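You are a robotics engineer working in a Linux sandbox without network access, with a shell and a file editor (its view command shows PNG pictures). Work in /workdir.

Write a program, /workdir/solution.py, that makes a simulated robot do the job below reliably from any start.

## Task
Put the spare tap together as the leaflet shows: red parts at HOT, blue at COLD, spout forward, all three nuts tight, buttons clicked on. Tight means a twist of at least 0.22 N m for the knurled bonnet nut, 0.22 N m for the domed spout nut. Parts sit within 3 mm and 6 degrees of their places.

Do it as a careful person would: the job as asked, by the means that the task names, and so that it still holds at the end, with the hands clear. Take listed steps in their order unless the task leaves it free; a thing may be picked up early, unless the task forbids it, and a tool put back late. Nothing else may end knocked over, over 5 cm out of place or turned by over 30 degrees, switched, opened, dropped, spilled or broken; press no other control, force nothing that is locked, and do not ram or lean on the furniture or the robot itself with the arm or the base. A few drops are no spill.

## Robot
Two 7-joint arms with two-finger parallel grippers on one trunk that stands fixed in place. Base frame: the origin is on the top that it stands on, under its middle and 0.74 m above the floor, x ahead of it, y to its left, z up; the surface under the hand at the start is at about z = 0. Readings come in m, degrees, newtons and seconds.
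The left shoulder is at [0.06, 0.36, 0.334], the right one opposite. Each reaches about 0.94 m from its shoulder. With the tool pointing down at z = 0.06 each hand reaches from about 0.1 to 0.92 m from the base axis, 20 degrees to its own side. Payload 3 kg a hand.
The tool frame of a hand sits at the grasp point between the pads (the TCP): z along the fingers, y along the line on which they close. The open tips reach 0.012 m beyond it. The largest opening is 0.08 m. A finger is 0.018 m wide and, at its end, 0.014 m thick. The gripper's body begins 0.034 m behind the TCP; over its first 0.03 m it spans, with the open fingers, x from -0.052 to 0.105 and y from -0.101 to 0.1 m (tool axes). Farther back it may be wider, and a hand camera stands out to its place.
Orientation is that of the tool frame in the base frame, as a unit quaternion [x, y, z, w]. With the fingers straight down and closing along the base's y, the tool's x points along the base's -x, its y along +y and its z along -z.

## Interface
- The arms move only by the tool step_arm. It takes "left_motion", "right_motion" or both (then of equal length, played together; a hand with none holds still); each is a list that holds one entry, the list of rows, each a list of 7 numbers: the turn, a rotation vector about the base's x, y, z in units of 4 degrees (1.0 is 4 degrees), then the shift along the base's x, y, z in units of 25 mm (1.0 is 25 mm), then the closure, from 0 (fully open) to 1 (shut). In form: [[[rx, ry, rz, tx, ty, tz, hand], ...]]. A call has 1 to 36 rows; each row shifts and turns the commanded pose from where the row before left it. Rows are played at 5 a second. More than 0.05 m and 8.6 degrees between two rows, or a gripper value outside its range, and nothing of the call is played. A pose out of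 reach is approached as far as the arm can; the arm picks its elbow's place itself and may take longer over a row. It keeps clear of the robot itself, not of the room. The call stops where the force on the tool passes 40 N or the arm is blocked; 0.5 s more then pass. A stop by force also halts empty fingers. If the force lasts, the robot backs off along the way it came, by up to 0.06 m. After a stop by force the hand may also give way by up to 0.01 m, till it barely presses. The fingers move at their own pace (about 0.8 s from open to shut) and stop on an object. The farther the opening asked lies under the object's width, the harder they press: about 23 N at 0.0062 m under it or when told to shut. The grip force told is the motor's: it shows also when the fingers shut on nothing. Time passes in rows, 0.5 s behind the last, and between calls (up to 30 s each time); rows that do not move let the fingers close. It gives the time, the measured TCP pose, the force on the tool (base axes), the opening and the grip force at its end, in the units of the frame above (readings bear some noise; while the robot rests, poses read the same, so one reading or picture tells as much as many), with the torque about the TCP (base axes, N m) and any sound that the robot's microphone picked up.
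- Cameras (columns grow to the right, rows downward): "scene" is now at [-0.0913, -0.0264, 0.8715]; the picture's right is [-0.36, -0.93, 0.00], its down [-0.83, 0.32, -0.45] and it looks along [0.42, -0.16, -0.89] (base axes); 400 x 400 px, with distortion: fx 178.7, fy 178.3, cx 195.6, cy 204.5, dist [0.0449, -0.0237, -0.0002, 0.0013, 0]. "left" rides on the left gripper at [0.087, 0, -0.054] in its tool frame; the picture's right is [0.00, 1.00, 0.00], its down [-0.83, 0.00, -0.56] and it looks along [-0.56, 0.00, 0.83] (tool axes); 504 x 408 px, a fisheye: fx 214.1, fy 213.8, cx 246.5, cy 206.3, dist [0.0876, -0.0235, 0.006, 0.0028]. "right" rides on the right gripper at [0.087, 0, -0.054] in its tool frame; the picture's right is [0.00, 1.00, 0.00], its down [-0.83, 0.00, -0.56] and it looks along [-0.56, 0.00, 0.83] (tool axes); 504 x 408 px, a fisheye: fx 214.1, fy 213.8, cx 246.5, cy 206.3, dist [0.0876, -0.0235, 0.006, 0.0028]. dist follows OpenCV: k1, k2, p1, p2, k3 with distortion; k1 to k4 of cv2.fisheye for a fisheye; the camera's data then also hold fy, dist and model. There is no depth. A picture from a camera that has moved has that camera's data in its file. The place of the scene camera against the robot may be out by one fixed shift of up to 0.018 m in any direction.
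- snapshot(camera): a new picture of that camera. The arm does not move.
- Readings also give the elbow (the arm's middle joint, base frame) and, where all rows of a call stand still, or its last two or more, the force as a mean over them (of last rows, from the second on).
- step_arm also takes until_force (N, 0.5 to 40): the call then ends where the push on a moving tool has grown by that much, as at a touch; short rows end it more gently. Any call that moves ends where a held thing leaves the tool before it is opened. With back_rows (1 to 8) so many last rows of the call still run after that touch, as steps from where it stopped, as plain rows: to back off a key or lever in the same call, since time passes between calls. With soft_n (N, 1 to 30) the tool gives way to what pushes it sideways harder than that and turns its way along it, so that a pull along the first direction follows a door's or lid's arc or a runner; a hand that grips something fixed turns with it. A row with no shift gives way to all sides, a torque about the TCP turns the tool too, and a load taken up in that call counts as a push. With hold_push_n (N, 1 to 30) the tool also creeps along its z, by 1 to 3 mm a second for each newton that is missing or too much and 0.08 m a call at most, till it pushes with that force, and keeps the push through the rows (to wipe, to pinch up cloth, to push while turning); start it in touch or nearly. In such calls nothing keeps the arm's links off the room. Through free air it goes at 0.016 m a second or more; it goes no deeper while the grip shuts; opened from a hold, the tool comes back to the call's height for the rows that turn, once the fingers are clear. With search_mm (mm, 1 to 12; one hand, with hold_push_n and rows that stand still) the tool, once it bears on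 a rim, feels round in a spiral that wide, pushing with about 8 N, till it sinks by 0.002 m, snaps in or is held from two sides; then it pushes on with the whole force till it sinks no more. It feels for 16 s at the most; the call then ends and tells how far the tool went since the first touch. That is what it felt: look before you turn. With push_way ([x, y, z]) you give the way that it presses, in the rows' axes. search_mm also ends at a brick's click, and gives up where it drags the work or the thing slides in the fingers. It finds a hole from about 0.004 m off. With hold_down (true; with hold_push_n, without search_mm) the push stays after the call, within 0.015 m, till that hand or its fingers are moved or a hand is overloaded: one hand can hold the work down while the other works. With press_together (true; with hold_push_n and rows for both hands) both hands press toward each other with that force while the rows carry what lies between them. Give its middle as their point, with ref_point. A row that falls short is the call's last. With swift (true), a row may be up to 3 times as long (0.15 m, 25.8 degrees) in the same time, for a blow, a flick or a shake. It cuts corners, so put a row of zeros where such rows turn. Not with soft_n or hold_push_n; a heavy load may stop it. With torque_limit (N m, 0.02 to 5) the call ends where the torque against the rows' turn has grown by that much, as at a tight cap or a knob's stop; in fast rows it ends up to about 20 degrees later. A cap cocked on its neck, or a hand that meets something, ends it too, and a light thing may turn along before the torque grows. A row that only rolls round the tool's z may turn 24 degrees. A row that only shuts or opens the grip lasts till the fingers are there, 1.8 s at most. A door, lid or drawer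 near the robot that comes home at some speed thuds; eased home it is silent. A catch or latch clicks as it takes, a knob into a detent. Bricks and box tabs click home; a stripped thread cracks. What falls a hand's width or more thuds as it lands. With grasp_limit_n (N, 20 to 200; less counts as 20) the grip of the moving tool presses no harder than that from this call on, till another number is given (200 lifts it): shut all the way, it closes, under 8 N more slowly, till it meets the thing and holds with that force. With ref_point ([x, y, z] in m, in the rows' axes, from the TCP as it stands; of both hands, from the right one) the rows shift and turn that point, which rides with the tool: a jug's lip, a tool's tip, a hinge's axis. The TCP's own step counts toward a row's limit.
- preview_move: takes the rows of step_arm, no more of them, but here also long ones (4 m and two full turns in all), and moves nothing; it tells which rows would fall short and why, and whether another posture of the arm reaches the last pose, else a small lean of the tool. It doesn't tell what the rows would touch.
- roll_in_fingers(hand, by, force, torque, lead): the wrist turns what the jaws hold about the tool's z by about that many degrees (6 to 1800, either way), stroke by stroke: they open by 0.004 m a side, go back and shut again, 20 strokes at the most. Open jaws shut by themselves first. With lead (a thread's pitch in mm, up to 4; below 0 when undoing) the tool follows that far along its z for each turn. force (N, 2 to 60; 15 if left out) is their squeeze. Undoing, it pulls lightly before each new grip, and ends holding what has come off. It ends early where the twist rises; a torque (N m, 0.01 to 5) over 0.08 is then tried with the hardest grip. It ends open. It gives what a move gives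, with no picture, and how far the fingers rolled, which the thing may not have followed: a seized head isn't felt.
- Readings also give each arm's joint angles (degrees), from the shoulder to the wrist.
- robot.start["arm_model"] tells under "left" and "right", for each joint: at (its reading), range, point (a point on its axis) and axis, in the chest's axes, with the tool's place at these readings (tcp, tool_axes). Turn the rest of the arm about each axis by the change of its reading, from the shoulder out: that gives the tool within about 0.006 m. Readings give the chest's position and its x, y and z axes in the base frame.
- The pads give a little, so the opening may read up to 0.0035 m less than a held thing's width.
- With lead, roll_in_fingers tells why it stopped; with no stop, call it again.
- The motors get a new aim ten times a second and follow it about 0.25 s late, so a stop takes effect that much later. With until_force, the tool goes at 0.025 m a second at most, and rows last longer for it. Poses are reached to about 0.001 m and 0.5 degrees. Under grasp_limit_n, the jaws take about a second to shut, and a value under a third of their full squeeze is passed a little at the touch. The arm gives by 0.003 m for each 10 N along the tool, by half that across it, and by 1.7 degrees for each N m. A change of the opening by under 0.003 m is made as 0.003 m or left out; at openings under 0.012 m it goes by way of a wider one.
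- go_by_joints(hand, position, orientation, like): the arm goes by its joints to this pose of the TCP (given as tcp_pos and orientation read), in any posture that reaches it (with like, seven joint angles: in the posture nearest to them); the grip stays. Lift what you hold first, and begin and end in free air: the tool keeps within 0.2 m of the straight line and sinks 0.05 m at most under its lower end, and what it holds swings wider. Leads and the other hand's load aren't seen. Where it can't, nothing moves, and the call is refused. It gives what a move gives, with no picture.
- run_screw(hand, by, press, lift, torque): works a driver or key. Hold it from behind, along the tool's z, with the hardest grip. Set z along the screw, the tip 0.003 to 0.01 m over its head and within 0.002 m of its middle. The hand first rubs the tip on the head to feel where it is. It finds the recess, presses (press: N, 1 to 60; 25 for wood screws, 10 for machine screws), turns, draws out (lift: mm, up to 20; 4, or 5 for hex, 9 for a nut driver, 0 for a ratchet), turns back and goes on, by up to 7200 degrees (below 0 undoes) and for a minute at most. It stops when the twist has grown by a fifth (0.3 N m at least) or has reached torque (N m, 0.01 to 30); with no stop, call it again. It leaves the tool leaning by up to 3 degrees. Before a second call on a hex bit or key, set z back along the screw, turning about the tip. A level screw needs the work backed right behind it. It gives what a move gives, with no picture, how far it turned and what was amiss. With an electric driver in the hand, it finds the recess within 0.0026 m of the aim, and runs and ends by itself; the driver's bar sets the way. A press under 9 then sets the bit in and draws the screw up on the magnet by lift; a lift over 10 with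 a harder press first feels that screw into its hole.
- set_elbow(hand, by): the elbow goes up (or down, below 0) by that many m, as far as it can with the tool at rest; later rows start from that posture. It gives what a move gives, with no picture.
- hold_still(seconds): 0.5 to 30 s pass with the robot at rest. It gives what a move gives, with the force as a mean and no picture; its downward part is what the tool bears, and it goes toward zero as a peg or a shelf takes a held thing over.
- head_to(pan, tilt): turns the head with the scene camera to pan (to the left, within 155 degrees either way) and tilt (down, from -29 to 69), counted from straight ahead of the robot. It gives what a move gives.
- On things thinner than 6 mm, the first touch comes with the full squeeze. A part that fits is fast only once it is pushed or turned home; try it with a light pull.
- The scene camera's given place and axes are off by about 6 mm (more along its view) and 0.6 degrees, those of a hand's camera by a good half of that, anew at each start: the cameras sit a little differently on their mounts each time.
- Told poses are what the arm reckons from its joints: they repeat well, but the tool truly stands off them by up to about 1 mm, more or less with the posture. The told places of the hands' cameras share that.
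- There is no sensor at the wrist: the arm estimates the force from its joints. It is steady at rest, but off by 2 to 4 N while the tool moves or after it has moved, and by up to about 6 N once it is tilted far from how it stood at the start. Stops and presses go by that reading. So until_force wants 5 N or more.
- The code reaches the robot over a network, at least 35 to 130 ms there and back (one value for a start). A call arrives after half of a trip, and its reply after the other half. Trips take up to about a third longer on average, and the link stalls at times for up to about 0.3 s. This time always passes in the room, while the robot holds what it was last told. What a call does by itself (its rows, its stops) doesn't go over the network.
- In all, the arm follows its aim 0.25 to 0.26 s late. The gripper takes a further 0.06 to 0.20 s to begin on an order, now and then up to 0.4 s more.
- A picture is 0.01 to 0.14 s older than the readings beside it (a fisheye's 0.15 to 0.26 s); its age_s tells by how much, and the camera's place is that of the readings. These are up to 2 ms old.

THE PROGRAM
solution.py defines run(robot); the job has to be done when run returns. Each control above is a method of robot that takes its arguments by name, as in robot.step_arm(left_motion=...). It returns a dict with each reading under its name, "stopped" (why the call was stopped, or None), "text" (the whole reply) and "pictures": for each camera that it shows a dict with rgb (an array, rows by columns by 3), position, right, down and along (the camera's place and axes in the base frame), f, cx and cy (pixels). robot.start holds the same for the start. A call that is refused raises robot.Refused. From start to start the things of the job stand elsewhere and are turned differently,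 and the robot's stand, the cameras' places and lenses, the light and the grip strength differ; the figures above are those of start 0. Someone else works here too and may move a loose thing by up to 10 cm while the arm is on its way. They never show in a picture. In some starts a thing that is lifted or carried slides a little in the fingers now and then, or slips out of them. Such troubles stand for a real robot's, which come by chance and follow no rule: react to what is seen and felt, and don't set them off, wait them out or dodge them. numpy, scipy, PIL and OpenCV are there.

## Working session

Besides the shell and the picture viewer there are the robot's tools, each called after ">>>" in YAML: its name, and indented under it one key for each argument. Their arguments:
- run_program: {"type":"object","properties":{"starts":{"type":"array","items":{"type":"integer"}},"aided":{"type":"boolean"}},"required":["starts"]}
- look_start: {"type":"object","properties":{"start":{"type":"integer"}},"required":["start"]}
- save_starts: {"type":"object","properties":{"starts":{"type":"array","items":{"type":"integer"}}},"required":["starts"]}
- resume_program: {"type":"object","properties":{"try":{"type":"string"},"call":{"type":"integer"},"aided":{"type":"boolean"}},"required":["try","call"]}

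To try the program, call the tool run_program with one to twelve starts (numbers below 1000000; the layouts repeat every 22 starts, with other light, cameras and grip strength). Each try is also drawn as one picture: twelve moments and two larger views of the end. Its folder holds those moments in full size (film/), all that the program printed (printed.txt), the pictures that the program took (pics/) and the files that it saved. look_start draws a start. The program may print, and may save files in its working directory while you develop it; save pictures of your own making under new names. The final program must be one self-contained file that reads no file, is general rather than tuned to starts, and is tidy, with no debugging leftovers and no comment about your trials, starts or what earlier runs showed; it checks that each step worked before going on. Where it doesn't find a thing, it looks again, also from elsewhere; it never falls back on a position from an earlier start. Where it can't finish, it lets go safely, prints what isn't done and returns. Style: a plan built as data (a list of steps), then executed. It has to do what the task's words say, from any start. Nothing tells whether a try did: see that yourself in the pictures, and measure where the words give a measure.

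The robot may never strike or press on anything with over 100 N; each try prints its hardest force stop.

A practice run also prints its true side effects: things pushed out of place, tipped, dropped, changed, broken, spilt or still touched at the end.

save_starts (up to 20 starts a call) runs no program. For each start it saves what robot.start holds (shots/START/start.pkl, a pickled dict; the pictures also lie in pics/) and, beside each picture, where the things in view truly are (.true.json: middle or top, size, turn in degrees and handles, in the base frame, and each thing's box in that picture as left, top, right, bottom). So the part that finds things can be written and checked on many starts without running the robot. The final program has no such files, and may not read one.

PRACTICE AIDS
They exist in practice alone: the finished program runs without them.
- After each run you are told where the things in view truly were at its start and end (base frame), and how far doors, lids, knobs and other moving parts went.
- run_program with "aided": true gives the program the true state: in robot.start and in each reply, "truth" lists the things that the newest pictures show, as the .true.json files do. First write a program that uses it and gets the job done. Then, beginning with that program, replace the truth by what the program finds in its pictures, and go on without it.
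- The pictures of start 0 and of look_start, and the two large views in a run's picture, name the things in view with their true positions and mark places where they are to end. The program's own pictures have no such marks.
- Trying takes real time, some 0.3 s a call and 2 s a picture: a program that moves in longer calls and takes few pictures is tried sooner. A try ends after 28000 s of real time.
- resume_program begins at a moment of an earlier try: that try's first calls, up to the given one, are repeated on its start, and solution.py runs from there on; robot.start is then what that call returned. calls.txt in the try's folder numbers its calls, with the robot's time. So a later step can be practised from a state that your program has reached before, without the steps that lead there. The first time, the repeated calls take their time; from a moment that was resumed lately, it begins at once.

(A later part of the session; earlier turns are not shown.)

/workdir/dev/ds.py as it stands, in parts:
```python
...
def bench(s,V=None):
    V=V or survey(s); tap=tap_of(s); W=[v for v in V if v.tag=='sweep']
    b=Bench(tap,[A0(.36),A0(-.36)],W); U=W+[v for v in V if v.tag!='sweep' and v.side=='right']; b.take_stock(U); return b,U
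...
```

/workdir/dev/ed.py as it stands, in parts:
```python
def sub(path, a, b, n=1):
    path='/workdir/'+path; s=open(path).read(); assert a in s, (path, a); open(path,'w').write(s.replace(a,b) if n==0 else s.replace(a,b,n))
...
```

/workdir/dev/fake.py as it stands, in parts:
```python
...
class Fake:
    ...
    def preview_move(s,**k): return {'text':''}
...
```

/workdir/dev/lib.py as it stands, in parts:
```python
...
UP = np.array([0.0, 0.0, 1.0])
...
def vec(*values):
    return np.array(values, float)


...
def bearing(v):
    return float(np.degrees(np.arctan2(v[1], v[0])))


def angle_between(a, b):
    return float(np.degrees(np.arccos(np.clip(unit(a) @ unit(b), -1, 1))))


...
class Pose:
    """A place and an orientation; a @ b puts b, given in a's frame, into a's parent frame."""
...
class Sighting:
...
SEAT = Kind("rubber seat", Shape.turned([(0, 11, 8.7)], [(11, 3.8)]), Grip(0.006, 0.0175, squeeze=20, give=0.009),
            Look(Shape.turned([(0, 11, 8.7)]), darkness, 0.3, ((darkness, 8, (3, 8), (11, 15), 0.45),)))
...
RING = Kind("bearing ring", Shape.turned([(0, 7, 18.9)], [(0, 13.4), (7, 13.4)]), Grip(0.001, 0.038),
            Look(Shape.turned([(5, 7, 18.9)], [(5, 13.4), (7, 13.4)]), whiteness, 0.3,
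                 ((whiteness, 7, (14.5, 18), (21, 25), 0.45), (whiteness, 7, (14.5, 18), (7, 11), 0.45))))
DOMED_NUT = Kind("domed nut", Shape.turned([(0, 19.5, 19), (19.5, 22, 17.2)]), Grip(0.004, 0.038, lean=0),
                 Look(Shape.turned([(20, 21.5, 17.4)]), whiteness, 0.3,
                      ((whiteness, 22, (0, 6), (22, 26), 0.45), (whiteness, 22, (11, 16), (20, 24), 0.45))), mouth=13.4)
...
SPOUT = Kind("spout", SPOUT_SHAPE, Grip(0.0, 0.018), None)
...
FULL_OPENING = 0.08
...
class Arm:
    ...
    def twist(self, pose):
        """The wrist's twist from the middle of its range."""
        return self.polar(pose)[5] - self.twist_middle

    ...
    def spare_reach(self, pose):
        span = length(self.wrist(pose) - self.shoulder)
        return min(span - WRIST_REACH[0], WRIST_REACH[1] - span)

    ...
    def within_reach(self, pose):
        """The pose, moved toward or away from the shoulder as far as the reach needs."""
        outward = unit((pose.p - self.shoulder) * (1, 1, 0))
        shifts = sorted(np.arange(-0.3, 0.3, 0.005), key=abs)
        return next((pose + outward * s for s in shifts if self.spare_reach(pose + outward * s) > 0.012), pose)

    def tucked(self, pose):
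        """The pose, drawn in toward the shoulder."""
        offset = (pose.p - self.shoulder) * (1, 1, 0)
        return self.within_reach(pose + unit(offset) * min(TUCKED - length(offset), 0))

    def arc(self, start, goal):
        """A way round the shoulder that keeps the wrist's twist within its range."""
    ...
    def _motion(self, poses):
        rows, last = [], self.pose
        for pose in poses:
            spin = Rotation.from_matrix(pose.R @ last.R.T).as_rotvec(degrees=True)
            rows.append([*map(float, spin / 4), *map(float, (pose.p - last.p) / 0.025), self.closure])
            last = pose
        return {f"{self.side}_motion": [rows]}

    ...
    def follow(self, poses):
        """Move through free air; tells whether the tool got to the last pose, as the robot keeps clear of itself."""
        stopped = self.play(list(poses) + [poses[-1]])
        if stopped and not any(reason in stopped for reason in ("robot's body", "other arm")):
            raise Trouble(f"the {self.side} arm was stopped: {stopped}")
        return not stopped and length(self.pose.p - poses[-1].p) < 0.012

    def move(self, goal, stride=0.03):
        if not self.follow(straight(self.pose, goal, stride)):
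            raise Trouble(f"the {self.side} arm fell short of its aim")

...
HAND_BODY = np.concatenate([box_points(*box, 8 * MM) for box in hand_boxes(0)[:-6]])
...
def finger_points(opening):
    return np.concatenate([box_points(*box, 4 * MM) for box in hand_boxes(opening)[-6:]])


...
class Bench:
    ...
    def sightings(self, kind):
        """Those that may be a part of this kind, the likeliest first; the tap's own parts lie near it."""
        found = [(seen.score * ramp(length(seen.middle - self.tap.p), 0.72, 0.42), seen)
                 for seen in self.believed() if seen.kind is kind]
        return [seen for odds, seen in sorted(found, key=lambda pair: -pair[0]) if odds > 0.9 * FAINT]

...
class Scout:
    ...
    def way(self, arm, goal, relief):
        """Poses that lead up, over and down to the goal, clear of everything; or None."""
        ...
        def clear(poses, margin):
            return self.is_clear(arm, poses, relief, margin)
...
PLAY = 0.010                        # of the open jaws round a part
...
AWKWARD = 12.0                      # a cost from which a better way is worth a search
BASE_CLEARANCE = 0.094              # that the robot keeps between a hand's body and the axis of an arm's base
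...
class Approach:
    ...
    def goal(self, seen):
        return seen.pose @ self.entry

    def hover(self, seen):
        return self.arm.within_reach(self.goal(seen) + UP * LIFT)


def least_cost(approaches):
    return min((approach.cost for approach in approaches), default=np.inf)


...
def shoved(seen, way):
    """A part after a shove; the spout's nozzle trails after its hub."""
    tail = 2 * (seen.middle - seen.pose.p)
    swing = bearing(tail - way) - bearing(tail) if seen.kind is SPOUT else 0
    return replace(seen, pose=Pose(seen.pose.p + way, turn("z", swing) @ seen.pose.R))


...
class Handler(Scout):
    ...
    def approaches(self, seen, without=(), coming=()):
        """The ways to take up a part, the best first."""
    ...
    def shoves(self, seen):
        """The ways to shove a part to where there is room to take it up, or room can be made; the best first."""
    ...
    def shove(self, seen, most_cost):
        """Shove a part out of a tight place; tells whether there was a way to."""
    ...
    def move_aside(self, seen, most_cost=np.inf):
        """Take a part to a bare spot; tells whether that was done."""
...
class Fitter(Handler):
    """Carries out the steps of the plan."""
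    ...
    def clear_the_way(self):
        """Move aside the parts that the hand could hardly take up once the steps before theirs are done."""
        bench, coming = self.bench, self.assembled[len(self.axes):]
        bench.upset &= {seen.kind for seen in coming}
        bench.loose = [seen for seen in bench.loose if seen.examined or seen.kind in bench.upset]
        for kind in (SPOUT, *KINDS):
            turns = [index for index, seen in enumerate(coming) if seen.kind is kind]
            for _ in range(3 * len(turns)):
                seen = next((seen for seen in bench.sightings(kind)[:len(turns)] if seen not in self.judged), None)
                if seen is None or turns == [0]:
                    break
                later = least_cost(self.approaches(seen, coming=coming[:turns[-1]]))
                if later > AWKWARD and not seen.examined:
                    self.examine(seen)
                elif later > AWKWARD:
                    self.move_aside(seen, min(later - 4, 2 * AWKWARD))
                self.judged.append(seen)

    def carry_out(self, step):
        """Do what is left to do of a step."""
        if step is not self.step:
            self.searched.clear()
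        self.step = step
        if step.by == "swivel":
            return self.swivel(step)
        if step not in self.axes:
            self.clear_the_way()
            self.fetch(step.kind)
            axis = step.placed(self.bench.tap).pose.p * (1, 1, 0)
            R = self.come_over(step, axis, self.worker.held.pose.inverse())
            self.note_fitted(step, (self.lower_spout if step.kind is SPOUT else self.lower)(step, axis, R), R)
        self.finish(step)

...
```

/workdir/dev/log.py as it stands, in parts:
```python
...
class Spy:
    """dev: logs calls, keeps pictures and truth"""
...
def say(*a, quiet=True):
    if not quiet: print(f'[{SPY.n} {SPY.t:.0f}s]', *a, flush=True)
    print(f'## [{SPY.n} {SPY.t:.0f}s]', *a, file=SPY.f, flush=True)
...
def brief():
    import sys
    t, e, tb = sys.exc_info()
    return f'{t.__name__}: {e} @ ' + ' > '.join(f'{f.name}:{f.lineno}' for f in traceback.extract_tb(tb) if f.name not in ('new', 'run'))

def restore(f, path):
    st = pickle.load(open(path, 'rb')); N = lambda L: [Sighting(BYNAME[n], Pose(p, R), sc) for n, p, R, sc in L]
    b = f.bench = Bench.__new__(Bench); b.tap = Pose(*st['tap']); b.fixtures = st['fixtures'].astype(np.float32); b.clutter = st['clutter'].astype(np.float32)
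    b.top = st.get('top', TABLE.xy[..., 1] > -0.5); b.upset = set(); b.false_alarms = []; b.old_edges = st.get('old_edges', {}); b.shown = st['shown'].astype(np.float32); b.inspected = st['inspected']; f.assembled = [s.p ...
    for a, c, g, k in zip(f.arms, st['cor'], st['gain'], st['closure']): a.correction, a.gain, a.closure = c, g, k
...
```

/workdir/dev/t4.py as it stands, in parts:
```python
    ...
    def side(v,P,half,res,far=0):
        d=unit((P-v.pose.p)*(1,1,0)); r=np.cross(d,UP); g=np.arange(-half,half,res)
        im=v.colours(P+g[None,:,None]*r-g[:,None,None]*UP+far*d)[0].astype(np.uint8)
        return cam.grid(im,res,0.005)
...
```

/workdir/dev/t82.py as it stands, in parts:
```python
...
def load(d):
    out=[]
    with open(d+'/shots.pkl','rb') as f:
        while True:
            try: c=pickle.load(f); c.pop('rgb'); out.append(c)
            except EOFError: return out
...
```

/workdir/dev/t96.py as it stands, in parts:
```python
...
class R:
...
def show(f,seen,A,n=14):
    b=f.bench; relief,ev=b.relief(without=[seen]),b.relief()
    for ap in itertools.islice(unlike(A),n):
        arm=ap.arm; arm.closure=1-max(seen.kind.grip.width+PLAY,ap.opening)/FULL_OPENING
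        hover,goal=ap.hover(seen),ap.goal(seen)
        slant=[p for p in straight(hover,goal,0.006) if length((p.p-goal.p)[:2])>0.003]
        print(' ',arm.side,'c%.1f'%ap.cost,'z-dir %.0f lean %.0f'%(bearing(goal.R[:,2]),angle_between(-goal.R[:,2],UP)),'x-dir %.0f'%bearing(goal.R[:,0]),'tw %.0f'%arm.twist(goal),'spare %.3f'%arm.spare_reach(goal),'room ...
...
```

```bash
cd /workdir; python - <<'E'
import pickle
for o in pickle.load(open('runs/068_start178/prev.pkl','rb')):
    print(o['xy'],o['side'][0],o['yaw'],o['pitch'],'room',o['room'],'gap %.3f spare %.3f tw %.0f wr %.2f'%(o['gap'],o['spare'],o['twist'],o['wrist']),o['n'],o['text'][:420].replace('\n',' '))
E
for r in 055_start90 046_start2 042_start2; do grep -h "close bearing\|TROUBLE\|SHOVE" runs/$r/calls.log | cut -c1-170 | tail -8; echo; done
```

```text
(0.171, -0.306) l 0 42 room 0.0 gap 0.077 spare 0.068 tw 125 wr 0.29 22 left hand would fall short: row 21, 22 (row 21: the arm would meet the robot's body; short by 0.019 m and 0.0 degrees; no clear posture reaches the last pose from here; it does with the tool turned by [-8.0, 11.0, 7.0] degrees about the base axes)
(0.171, -0.306) l 20 42 room 0.0 gap 0.078 spare 0.114 tw 145 wr 0.32 22 left hand would fall short: row 21, 22 (row 21: the arm would meet the robot's body; short by 0.019 m and 0.0 degrees; no clear posture reaches the last pose from here; it does with the tool turned by [-11.0, 7.0, 7.0] degrees about the base axes)
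(0.171, -0.306) l 80 42 room 0.005 gap 0.082 spare 0.189 tw -155 wr 0.36 24 left hand would fall short: row 16, 20, 21, 22, 23, 24 (row 16: the arm would meet the other arm; short by 0.008 m and 2.0 degrees; no clear posture reaches the last pose from here)
(0.171, -0.306) l 160 -22 room -0.002 gap 0.077 spare 0.073 tw -74 wr 0.22 23 left hand would fall short: row 19, 20, 21, 22, 23 (row 19: the arm would meet the other arm; short by 0.036 m and 0.0 degrees; no clear posture reaches the last pose from here)
(0.171, -0.306) l 180 -22 room 0.005 gap 0.085 spare 0.096 tw -54 wr 0.24 22 left hand would fall short: row 20, 21, 22 (row 20: the arm would meet the robot's body; short by 0.038 m and 0.0 degrees; no clear posture reaches the last pose from here; it does with the tool turned by [-10.0, 11.0, 4.0] degrees about the base axes)
(0.171, -0.306) l 200 -22 room 0.01 gap 0.088 spare 0.121 tw -34 wr 0.26 22 left hand would fall short: row 20, 21, 22 (row 20: the arm would meet the robot's body; short by 0.037 m and 0.0 degrees; no clear posture reaches the last pose from here; it does with the tool turned by [-13.0, 7.0, 4.0] degrees about the base axes)
(0.171, -0.306) l 200 -10 room -0.002 gap 0.077 spare 0.119 tw -34 wr 0.23 22 left hand would fall short: row 18, 19, 20, 21, 22 (row 18: the arm would meet the other arm; short by 0.036 m and 0.0 degrees; no clear posture reaches the last pose from here; it does with the tool turned by [-27.0, 13.0, 4.0] degrees about the base axes)
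(0.171, -0.306) l 220 -22 room 0.01 gap 0.086 spare 0.142 tw -14 wr 0.28 22 left hand would fall short: row 20, 21, 22 (row 20: the arm would meet the robot's body; short by 0.038 m and 0.0 degrees; no clear posture reaches the last pose from here; it does with the tool turned by [-10.0, 11.0, 0.0] degrees about the base axes)
(0.171, -0.306) l 240 -22 room 0.005 gap 0.085 spare 0.158 tw 6 wr 0.28 22 left hand would fall short: row 19, 20, 21, 22 (row 19: the arm would meet the robot's body; short by 0.021 m and 0.0 degrees; no clear posture reaches the last pose from here; it does with the tool turned by [-26.0, 15.0, 0.0] degrees about the base axes)
(0.171, -0.306) l 240 -10 room -0.002 gap 0.076 spare 0.137 tw 6 wr 0.24 22 left hand would fall short: row 14, 15, 16, 17, 18, 19, 20, 21, 22 (row 14: the arm would meet the other arm; short by 0.009 m and 1.0 degrees; no clear posture reaches the last pose from here; it does with the tool turned by [-26.0, 15.0, 0.0] degrees about the base axes)
(0.171, -0.306) l 340 30 room -0.002 gap 0.076 spare 0.053 tw 105 wr 0.24 22 left hand would fall short: row 14, 15, 16, 17, 18, 19, 20, 21, 22 (row 14: the arm would meet the other arm; short by 0.006 m and 0.0 degrees; no clear posture reaches the last pose from here)
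(0.171, -0.306) l 340 42 room 0.005 gap 0.084 spare 0.022 tw 105 wr 0.26 22 left hand would fall short: row 18, 19, 20, 21, 22 (row 18: the arm would meet the robot's body; short by 0.008 m and 0.0 degrees; no clear posture reaches the last pose from here; it does with the tool turned by [-21.0, 8.0, 20.0] degrees about the base axes)
(0.171, -0.306) r 0 42 room 0.0 gap 0.077 spare 0.006 tw -70 wr 0.71 20 right hand would fall short: row 19, 20 (row 19: the arm would meet the robot's body; short by 0.015 m and 0.0 degrees; no clear posture reaches the last pose from here; it does with the tool turned by [-8.0, 11.0, 7.0] degrees about the base axes)
(0.171, -0.306) r 20 42 room 0.0 gap 0.078 spare 0.012 tw -51 wr 0.68 21 right hand would fall short: row 20, 21 (row 20: the arm would meet the robot's body; short by 0.015 m and 0.0 degrees; no clear posture reaches the last pose from here; it does with the tool turned by [-11.0, 7.0, 7.0] degrees about the base axes)
(0.171, -0.306) r 40 42 room -0.002 gap 0.076 spare 0.010 tw -31 wr 0.64 23 right hand would fall short: row 21, 22, 23 (row 21: the arm would meet the robot's body; short by 0.006 m and 0.0 degrees; no clear posture reaches the last pose from here; it does with the tool turned by [-10.0, 11.0, 0.0] degrees about the base axes)
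(0.171, -0.306) r 60 42 room 0.002 gap 0.079 spare 0.001 tw -12 wr 0.61 24 right hand would fall short: row 23, 24 (row 23: the arm would meet the robot's body; short by 0.004 m and 0.0 degrees; no clear posture reaches the last pose from here; it does with the tool turned by [-13.0, 8.0, 0.0] degrees about the base axes)
(0.171, -0.306) r 80 42 room 0.005 gap 0.082 spare -0.014 tw 7 wr 0.60 26 right hand would fall short: row 25, 26 (row 25: the arm would meet the robot's body; short by 0.018 m and 0.0 degrees; no clear posture reaches the last pose from here)
(0.171, -0.306) r 340 30 room -0.002 gap 0.076 spare -0.050 tw -90 wr 0.73 27 right hand would fall short: row 26, 27 (row 26: the arm would meet the robot's body; short by 0.01 m and 0.0 degrees; no clear posture reaches the last pose from here; it does with the tool turned by [10.0, 28.0, 0.0] degrees about the base axes)
(0.171, -0.306) r 340 42 room 0.005 gap 0.084 spare -0.007 tw -90 wr 0.75 29 right hand would fall short: row 29 (row 29: the arm would meet the robot's body; short by 0.015 m and 0.0 degrees; no clear posture reaches the last pose from here; it does with the tool turned by [-4.0, 13.0, 7.0] degrees about the base axes)
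(0.126, -0.269) l 0 42 room -0.002 gap 0.076 spare 0.117 tw 129 wr 0.29 27 left hand would fall short: row 19, 20, 21, 22, 23, 24, 25, 26, 27 (row 19: the arm would meet the other arm; short by 0.016 m and 1.0 degrees; no clear posture reaches the last pose from here)
(0.126, -0.269) l 220 -22 room -0.002 gap 0.075 spare 0.186 tw -11 wr 0.29 27 left hand would fall short: row 19, 20, 21, 22, 24, 25, 26, 27 (row 19: the arm would meet the other arm; short by 0.011 m and 1.0 degrees; no clear posture reaches the last pose from here; it does with the tool turned by [-29.0, 4.0, 8.0] degrees about the base axes)
(0.126, -0.269) l 240 -22 room 0.0 gap 0.077 spare 0.201 tw 9 wr 0.30 27 left hand would fall short: row 19, 20, 21, 22, 23, 24, 25, 26, 27 (row 19: the arm would meet the other arm; short by 0.013 m and 2.0 degrees; no clear posture reaches the last pose from here; it does with the tool turned by [-26.0, 15.0, 0.0] degrees about the base axes)
(0.126, -0.269) r 0 42 room -0.002 gap 0.076 spare -0.022 tw -97 wr 0.68 22 right hand would fall short: row 20, 21, 22 (row 20: the arm would meet the robot's body; short by 0.008 m and 0.0 degrees; no clear posture reaches the last pose from here)
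## [103 177s]   close bearing ring [ 323.8 -171.7] right lean0 0.97 moved [0.1 0.5] true-est [ 0.1 -0.8  0. ] tilt 0/0
## [634 919s]   close bearing ring [ 170.3 -305.6] right lean45 0.98 moved [0.3 0.4] true-est [-0.6  0.2  0. ] tilt 0/0
## [636 923s]   c8 SHOVE unsuited
## [681 988s]   close bearing ring [328. -12.] right lean0 0.97 moved [-0.1  1.5] true-est [ 0.1 -1.5  0. ] tilt 0/0
## [714 1040s]   close bearing ring [ 234.5 -288. ] right lean30 0.98 moved [-0.2  0.7] true-est [ 0.7 -0.7  0. ] tilt 0/0
## [859 1268s]   close bearing ring [ 360.3 -573. ] right lean0 0.97 moved [0.1 0. ] true-est [ 0.5 -0.1  0. ] tilt 0/0

## [367 547s] TROUBLE the right arm was stopped: stopped in row 6 (right hand): the held thing left the tool; th @ carry_out>come_over>try_go>follow
## [434 649s] TROUBLE the bonnet nut at COLD does not go in @ carry_out>lower
## [437 652s] TROUBLE the right arm was stopped: stopped in row 3 (right hand): the held thing left the tool; th @ recover>withdraw>move>follow
## [757 1135s]   close bearing ring [ 170.9 -305.9] right lean45 0.98 moved [-0.1  1.1] true-est [ 0.2 -0.2  0. ] tilt 0/0
## [759 1139s]   c8 SHOVE unsuited
## [783 1170s]   close bearing ring [ 218.3 -255.8] right lean30 0.98 moved [0.  0.4] true-est [-0.3 -0.6  0. ] tilt 0/0
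## [903 1346s]   close bearing ring [ 324.6 -109.6] right lean35 0.98 moved [-0.5  0.2] true-est [-0.   0.4  0. ] tilt 0/0
## [929 1379s]   close bearing ring [344. -12.] right lean0 0.97 moved [ 0.4 -0.8] true-est [-0.4  0.8  0. ] tilt 0/0

## [370 536s] TROUBLE the bonnet nut at COLD does not go in @ carry_out>lower
## [645 944s]   close bearing ring [328.1 -92.1] right lean0 0.97 moved [0.2 0.4] true-est [-0.4 -0.3  0. ] tilt 0/0
## [757 1137s] TROUBLE no arm finds a way to the bearing ring @ carry_out>fetch>take>come_down
## [761 1137s] TROUBLE no arm finds a way to the bearing ring @ carry_out>fetch>take>come_down
## [765 1137s] TROUBLE no arm finds a way to the bearing ring @ carry_out>fetch>take>come_down
## [769 1137s] TROUBLE no arm finds a way to the bearing ring @ carry_out>fetch>take>come_down
## [773 1137s] TROUBLE no arm finds a way to the bearing ring @ carry_out>fetch>take>come_down
## [777 1137s] TROUBLE no arm finds a way to the bearing ring @ carry_out>fetch>take>come_down
```

```bash
cd /workdir; export OMP_NUM_THREADS=1 OPENBLAS_NUM_THREADS=1; PYTHONPATH=dev python - <<'E'
from ed import *
sub('src/k_fit.py','''        """Move aside the parts that the hand could hardly take up once the steps before theirs are done."""
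''','''        """Move aside the parts that the hand could hardly take up once the steps before theirs are done.

        Before the spout goes on, which takes the most room from the hand, one that cannot be lifted is shoved.
        """
''')
sub('src/k_fit.py','''                    self.move_aside(seen, min(later - 4, 2 * AWKWARD))
''','''                    self.move_aside(seen, min(later - 4, 2 * AWKWARD))
                    if seen in bench.loose and later > 2 * AWKWARD and coming[0].kind is SPOUT:
                        self.shove(seen, min(later - 4, 3 * AWKWARD))
''')
sub('src/k_fit.py','''        if step is not self.step:
            self.searched.clear()
''','''        if step is not self.step:
            self.searched.clear()
            if step.kind is SPOUT:
                self.judged.clear()
''')
E
dev/build.sh dev/lib.py; cd dev; cat > t97.py <<'E'
from t96 import *
f=Fitter(R); restore(f,'../runs/067_start178/state0.pkl'); b=f.bench
for a in f.arms: a.pose=a.parking
b.fitted=f.assembled[:12]; b.loose=[s for s in b.loose if s.kind in (DOMED_NUT,SPOUT) or s.kind is RING and s.pose.p[0]<0.2]
seen=b.sightings(RING)[0]
print('later',least_cost(f.approaches(seen,coming=f.assembled[12:13])))
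A=f.approaches(seen); show(f,seen,A)
A=f.shoves(seen); print('shoves',len(A)); show(f,seen,A)
E
python t97.py > /tmp/o1.txt &
cd /workdir; cat > /tmp/l.py <<'E'

def run(robot):
    global SPY, BASE_CLEARANCE
    SPY = Spy(robot); f = Fitter(SPY)
    restore(f, STATE); b = f.bench; b.loose = []
    out = []; BASE_CLEARANCE = 0.086
    try:
        for arm in f.arms:
            arm.move(arm.within_reach(arm.pose + UP * max(0.36 - arm.pose.p[2], 0))); arm.move(arm.tucked(arm.pose))
        for arm in f.arms[::-1]:
            arm.follow(arm.arc(arm.pose, arm.parking))
        relief = b.relief()
        for xy in ((0.126, -0.269),):
            seen = Sighting(SEAT, Pose(vec(*xy, 0)), 0.9); b.loose = [seen]
            A = f.approaches(seen); S = f.shoves(seen)
            for ap in A[::max(len(A) // 40, 1)] + S[::max(len(S) // 100, 1)]:
                arm = ap.arm; pose, hov = ap.goal(seen), ap.hover(seen)
                arm.closure = 1 - max(SEAT.grip.width + PLAY, ap.opening) / FULL_OPENING
                path = f.way(arm, hov, relief)
                if not path: continue
                path = path[::-1][::len(path) // 25 + 1][::-1] + [pose] + ([] if ap.shove is None else [pose + ap.shove, hov + ap.shove])
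                text = SPY.r.preview_move(**arm._motion(path))['text']
                G = lambda P: np.hypot(*((pose @ P)[:, :2] - (0.06, -0.36)).T).min()
                out.append('%s c%.0f zdir %.0f lean %.0f tw %.0f spare %.3f op %.0f gap %.3f fg %.3f %s n%d %s' % (arm.side[0], ap.cost, bearing(pose.R[:, 2]), angle_between(-pose.R[:, 2], UP), arm.twist(pose), arm.spare_reach(pose), ap.opening * 1000,
                           G(HAND_BODY), G(finger_points(ap.opening)), '' if ap.shove is None else (ap.shove[:2] * 1000).round(), len(path), text.replace('\n', ' ')))
    except Exception:
        say(brief(), quiet=False)
    open('prev.txt', 'w').write('\n'.join(out)); print(len(out))
E
dev/res.sh 064_start154 0 /tmp/l.py; wait; cat /tmp/o1.txt
```

```text
064_start154 call 0
later 28.254290121025626
  right c28.3 z-dir 160 lean 45 x-dir 160 tw -92 spare 0.007 room 0.01 hov [27. 14. 40.] slant True way True 
  left c30.3 z-dir 160 lean 45 x-dir 160 tw 105 spare 0.020 room 0.01 hov [ 0. -0. 40.] slant True way True 
  left c32.4 z-dir -120 lean 22 x-dir 60 tw 4 spare 0.151 room 0.01 hov [ 0. -0. 40.] slant True way True 
  right c32.6 z-dir -115 lean 45 x-dir -115 tw -2 spare 0.014 room 0.01 hov [18.  8. 40.] slant True way True 
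  left c37.2 z-dir 180 lean 22 x-dir -0 tw -55 spare 0.110 room 0.01 hov [ 0. -0. 40.] slant True way True 
shoves 343
  right c7.4 z-dir -165 lean 45 x-dir -165 tw -75 spare 0.027 room 0.01 hov [ 4.  4. 40.] slant True way True [71. 19.  0.]
  right c8.0 z-dir 180 lean 45 x-dir 180 tw -87 spare 0.026 room 0.01 hov [ 4.  3. 40.] slant True way True [71. 19.  0.]
  right c9.6 z-dir -120 lean 45 x-dir -120 tw 3 spare 0.024 room 0.01 hov [ 5.  1. 40.] slant True way True [52. 52.  0.]
  left c9.6 z-dir -165 lean 45 x-dir -165 tw 141 spare 0.146 room 0.01 hov [ 0. -0. 40.] slant True way True [71. 19.  0.]
  left c9.7 z-dir 180 lean 45 x-dir 180 tw 125 spare 0.107 room 0.01 hov [ 0. -0. 40.] slant True way True [71. 19.  0.]
  right c10.2 z-dir 165 lean 45 x-dir 165 tw -98 spare 0.021 room 0.01 hov [ 8.  6. 40.] slant True way True [71. 19.  0.]
  left c12.0 z-dir 165 lean 45 x-dir 165 tw 109 spare 0.065 room 0.01 hov [ 0. -0. 40.] slant True way True [71. 19.  0.]
  right c12.4 z-dir -105 lean 45 x-dir -105 tw 14 spare 0.017 room 0.01 hov [14.  4. 40.] slant True way True [52. 52.  0.]
  right c15.9 z-dir -135 lean 45 x-dir -135 tw -9 spare 0.027 room 0.002 hov [ 5.  1. 40.] slant True way True [64. 37.  0.]
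  left c28.1 z-dir -135 lean 15 x-dir 45 tw -11 spare 0.097 room 0.002 hov [ 0. -0. 40.] slant True way True [52. 52.  0.]
```

>>> resume_program:
  try: "067_start178"
  call: 1

```text
start 178: the program ran to its end; ended at 54 s after 127 calls; force stops 0; side effects: none; picture: runs/069_start178/film.png
truly, at the start (base frame, m): rubber valve seat middle [0.435, 0.088, 0.006], turned 179.0 degrees; red cartridge middle [0.428, 0.002, 0.03], turned 25.0 degrees; acrylic knob middle [0.152, -0.006, 0.016], turned 55.0 degrees; rubber valve seat middle [0.331, 0.191, 0.006], turned 13.0 degrees; blue cartridge middle [0.174, -0.07, 0.03], turned -30.0 degrees; acrylic knob middle [0.608, 0.101, 0.016], turned -24.0 degrees; spray diverter middle [0.255, -0.301, 0.017], turned 78.0 degrees; nylon bearing ring middle [0.324, -0.172, 0.004], turned -116.0 degrees; nylon bearing ring middle [0.17, -0.305, 0.004], turned 154.0 degrees; swivel spout middle [0.276, -0.472, 0.026], turned 175.0 degrees; knurled bonnet nut middle [0.319, 0.134, 0.008], turned -137.0 degrees; red index button middle [0.344, -0.233, 0.005], turned 114.0 degrees; knurled bonnet nut middle [0.328, 0.059, 0.008], turned 29.0 degrees; blue index button middle [0.351, -0.347, 0.005], turned -154.0 degrees; domed spout nut middle [0.446, 0.154, 0.013], turned -159.0 degrees; tap leaflet middle [0.604, -0.191, 0.133], turned -95.0 degrees
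truly, at the end (base frame, m): rubber valve seat middle [0.435, 0.088, 0.006], turned 179.0 degrees; red cartridge middle [0.428, 0.002, 0.03], turned 25.0 degrees; acrylic knob middle [0.152, -0.006, 0.016], turned 55.0 degrees; rubber valve seat middle [0.331, 0.191, 0.006], turned 13.0 degrees; blue cartridge middle [0.174, -0.07, 0.03], turned -30.0 degrees; acrylic knob middle [0.608, 0.101, 0.016], turned -24.0 degrees; spray diverter middle [0.255, -0.301, 0.017], turned 78.0 degrees; nylon bearing ring middle [0.324, -0.172, 0.004], turned -116.0 degrees; nylon bearing ring middle [0.17, -0.305, 0.004], turned 154.0 degrees; swivel spout middle [0.276, -0.472, 0.026], turned 175.0 degrees; knurled bonnet nut middle [0.319, 0.134, 0.008], turned -137.0 degrees; red index button middle [0.344, -0.233, 0.005], turned 114.0 degrees; knurled bonnet nut middle [0.328, 0.059, 0.008], turned 29.0 degrees; blue index button middle [0.351, -0.347, 0.005], turned -154.0 degrees; domed spout nut middle [0.446, 0.154, 0.013], turned -159.0 degrees; motor rotor middle [0.31, 0.757, 0.046], turned -90.0 degrees
121
```

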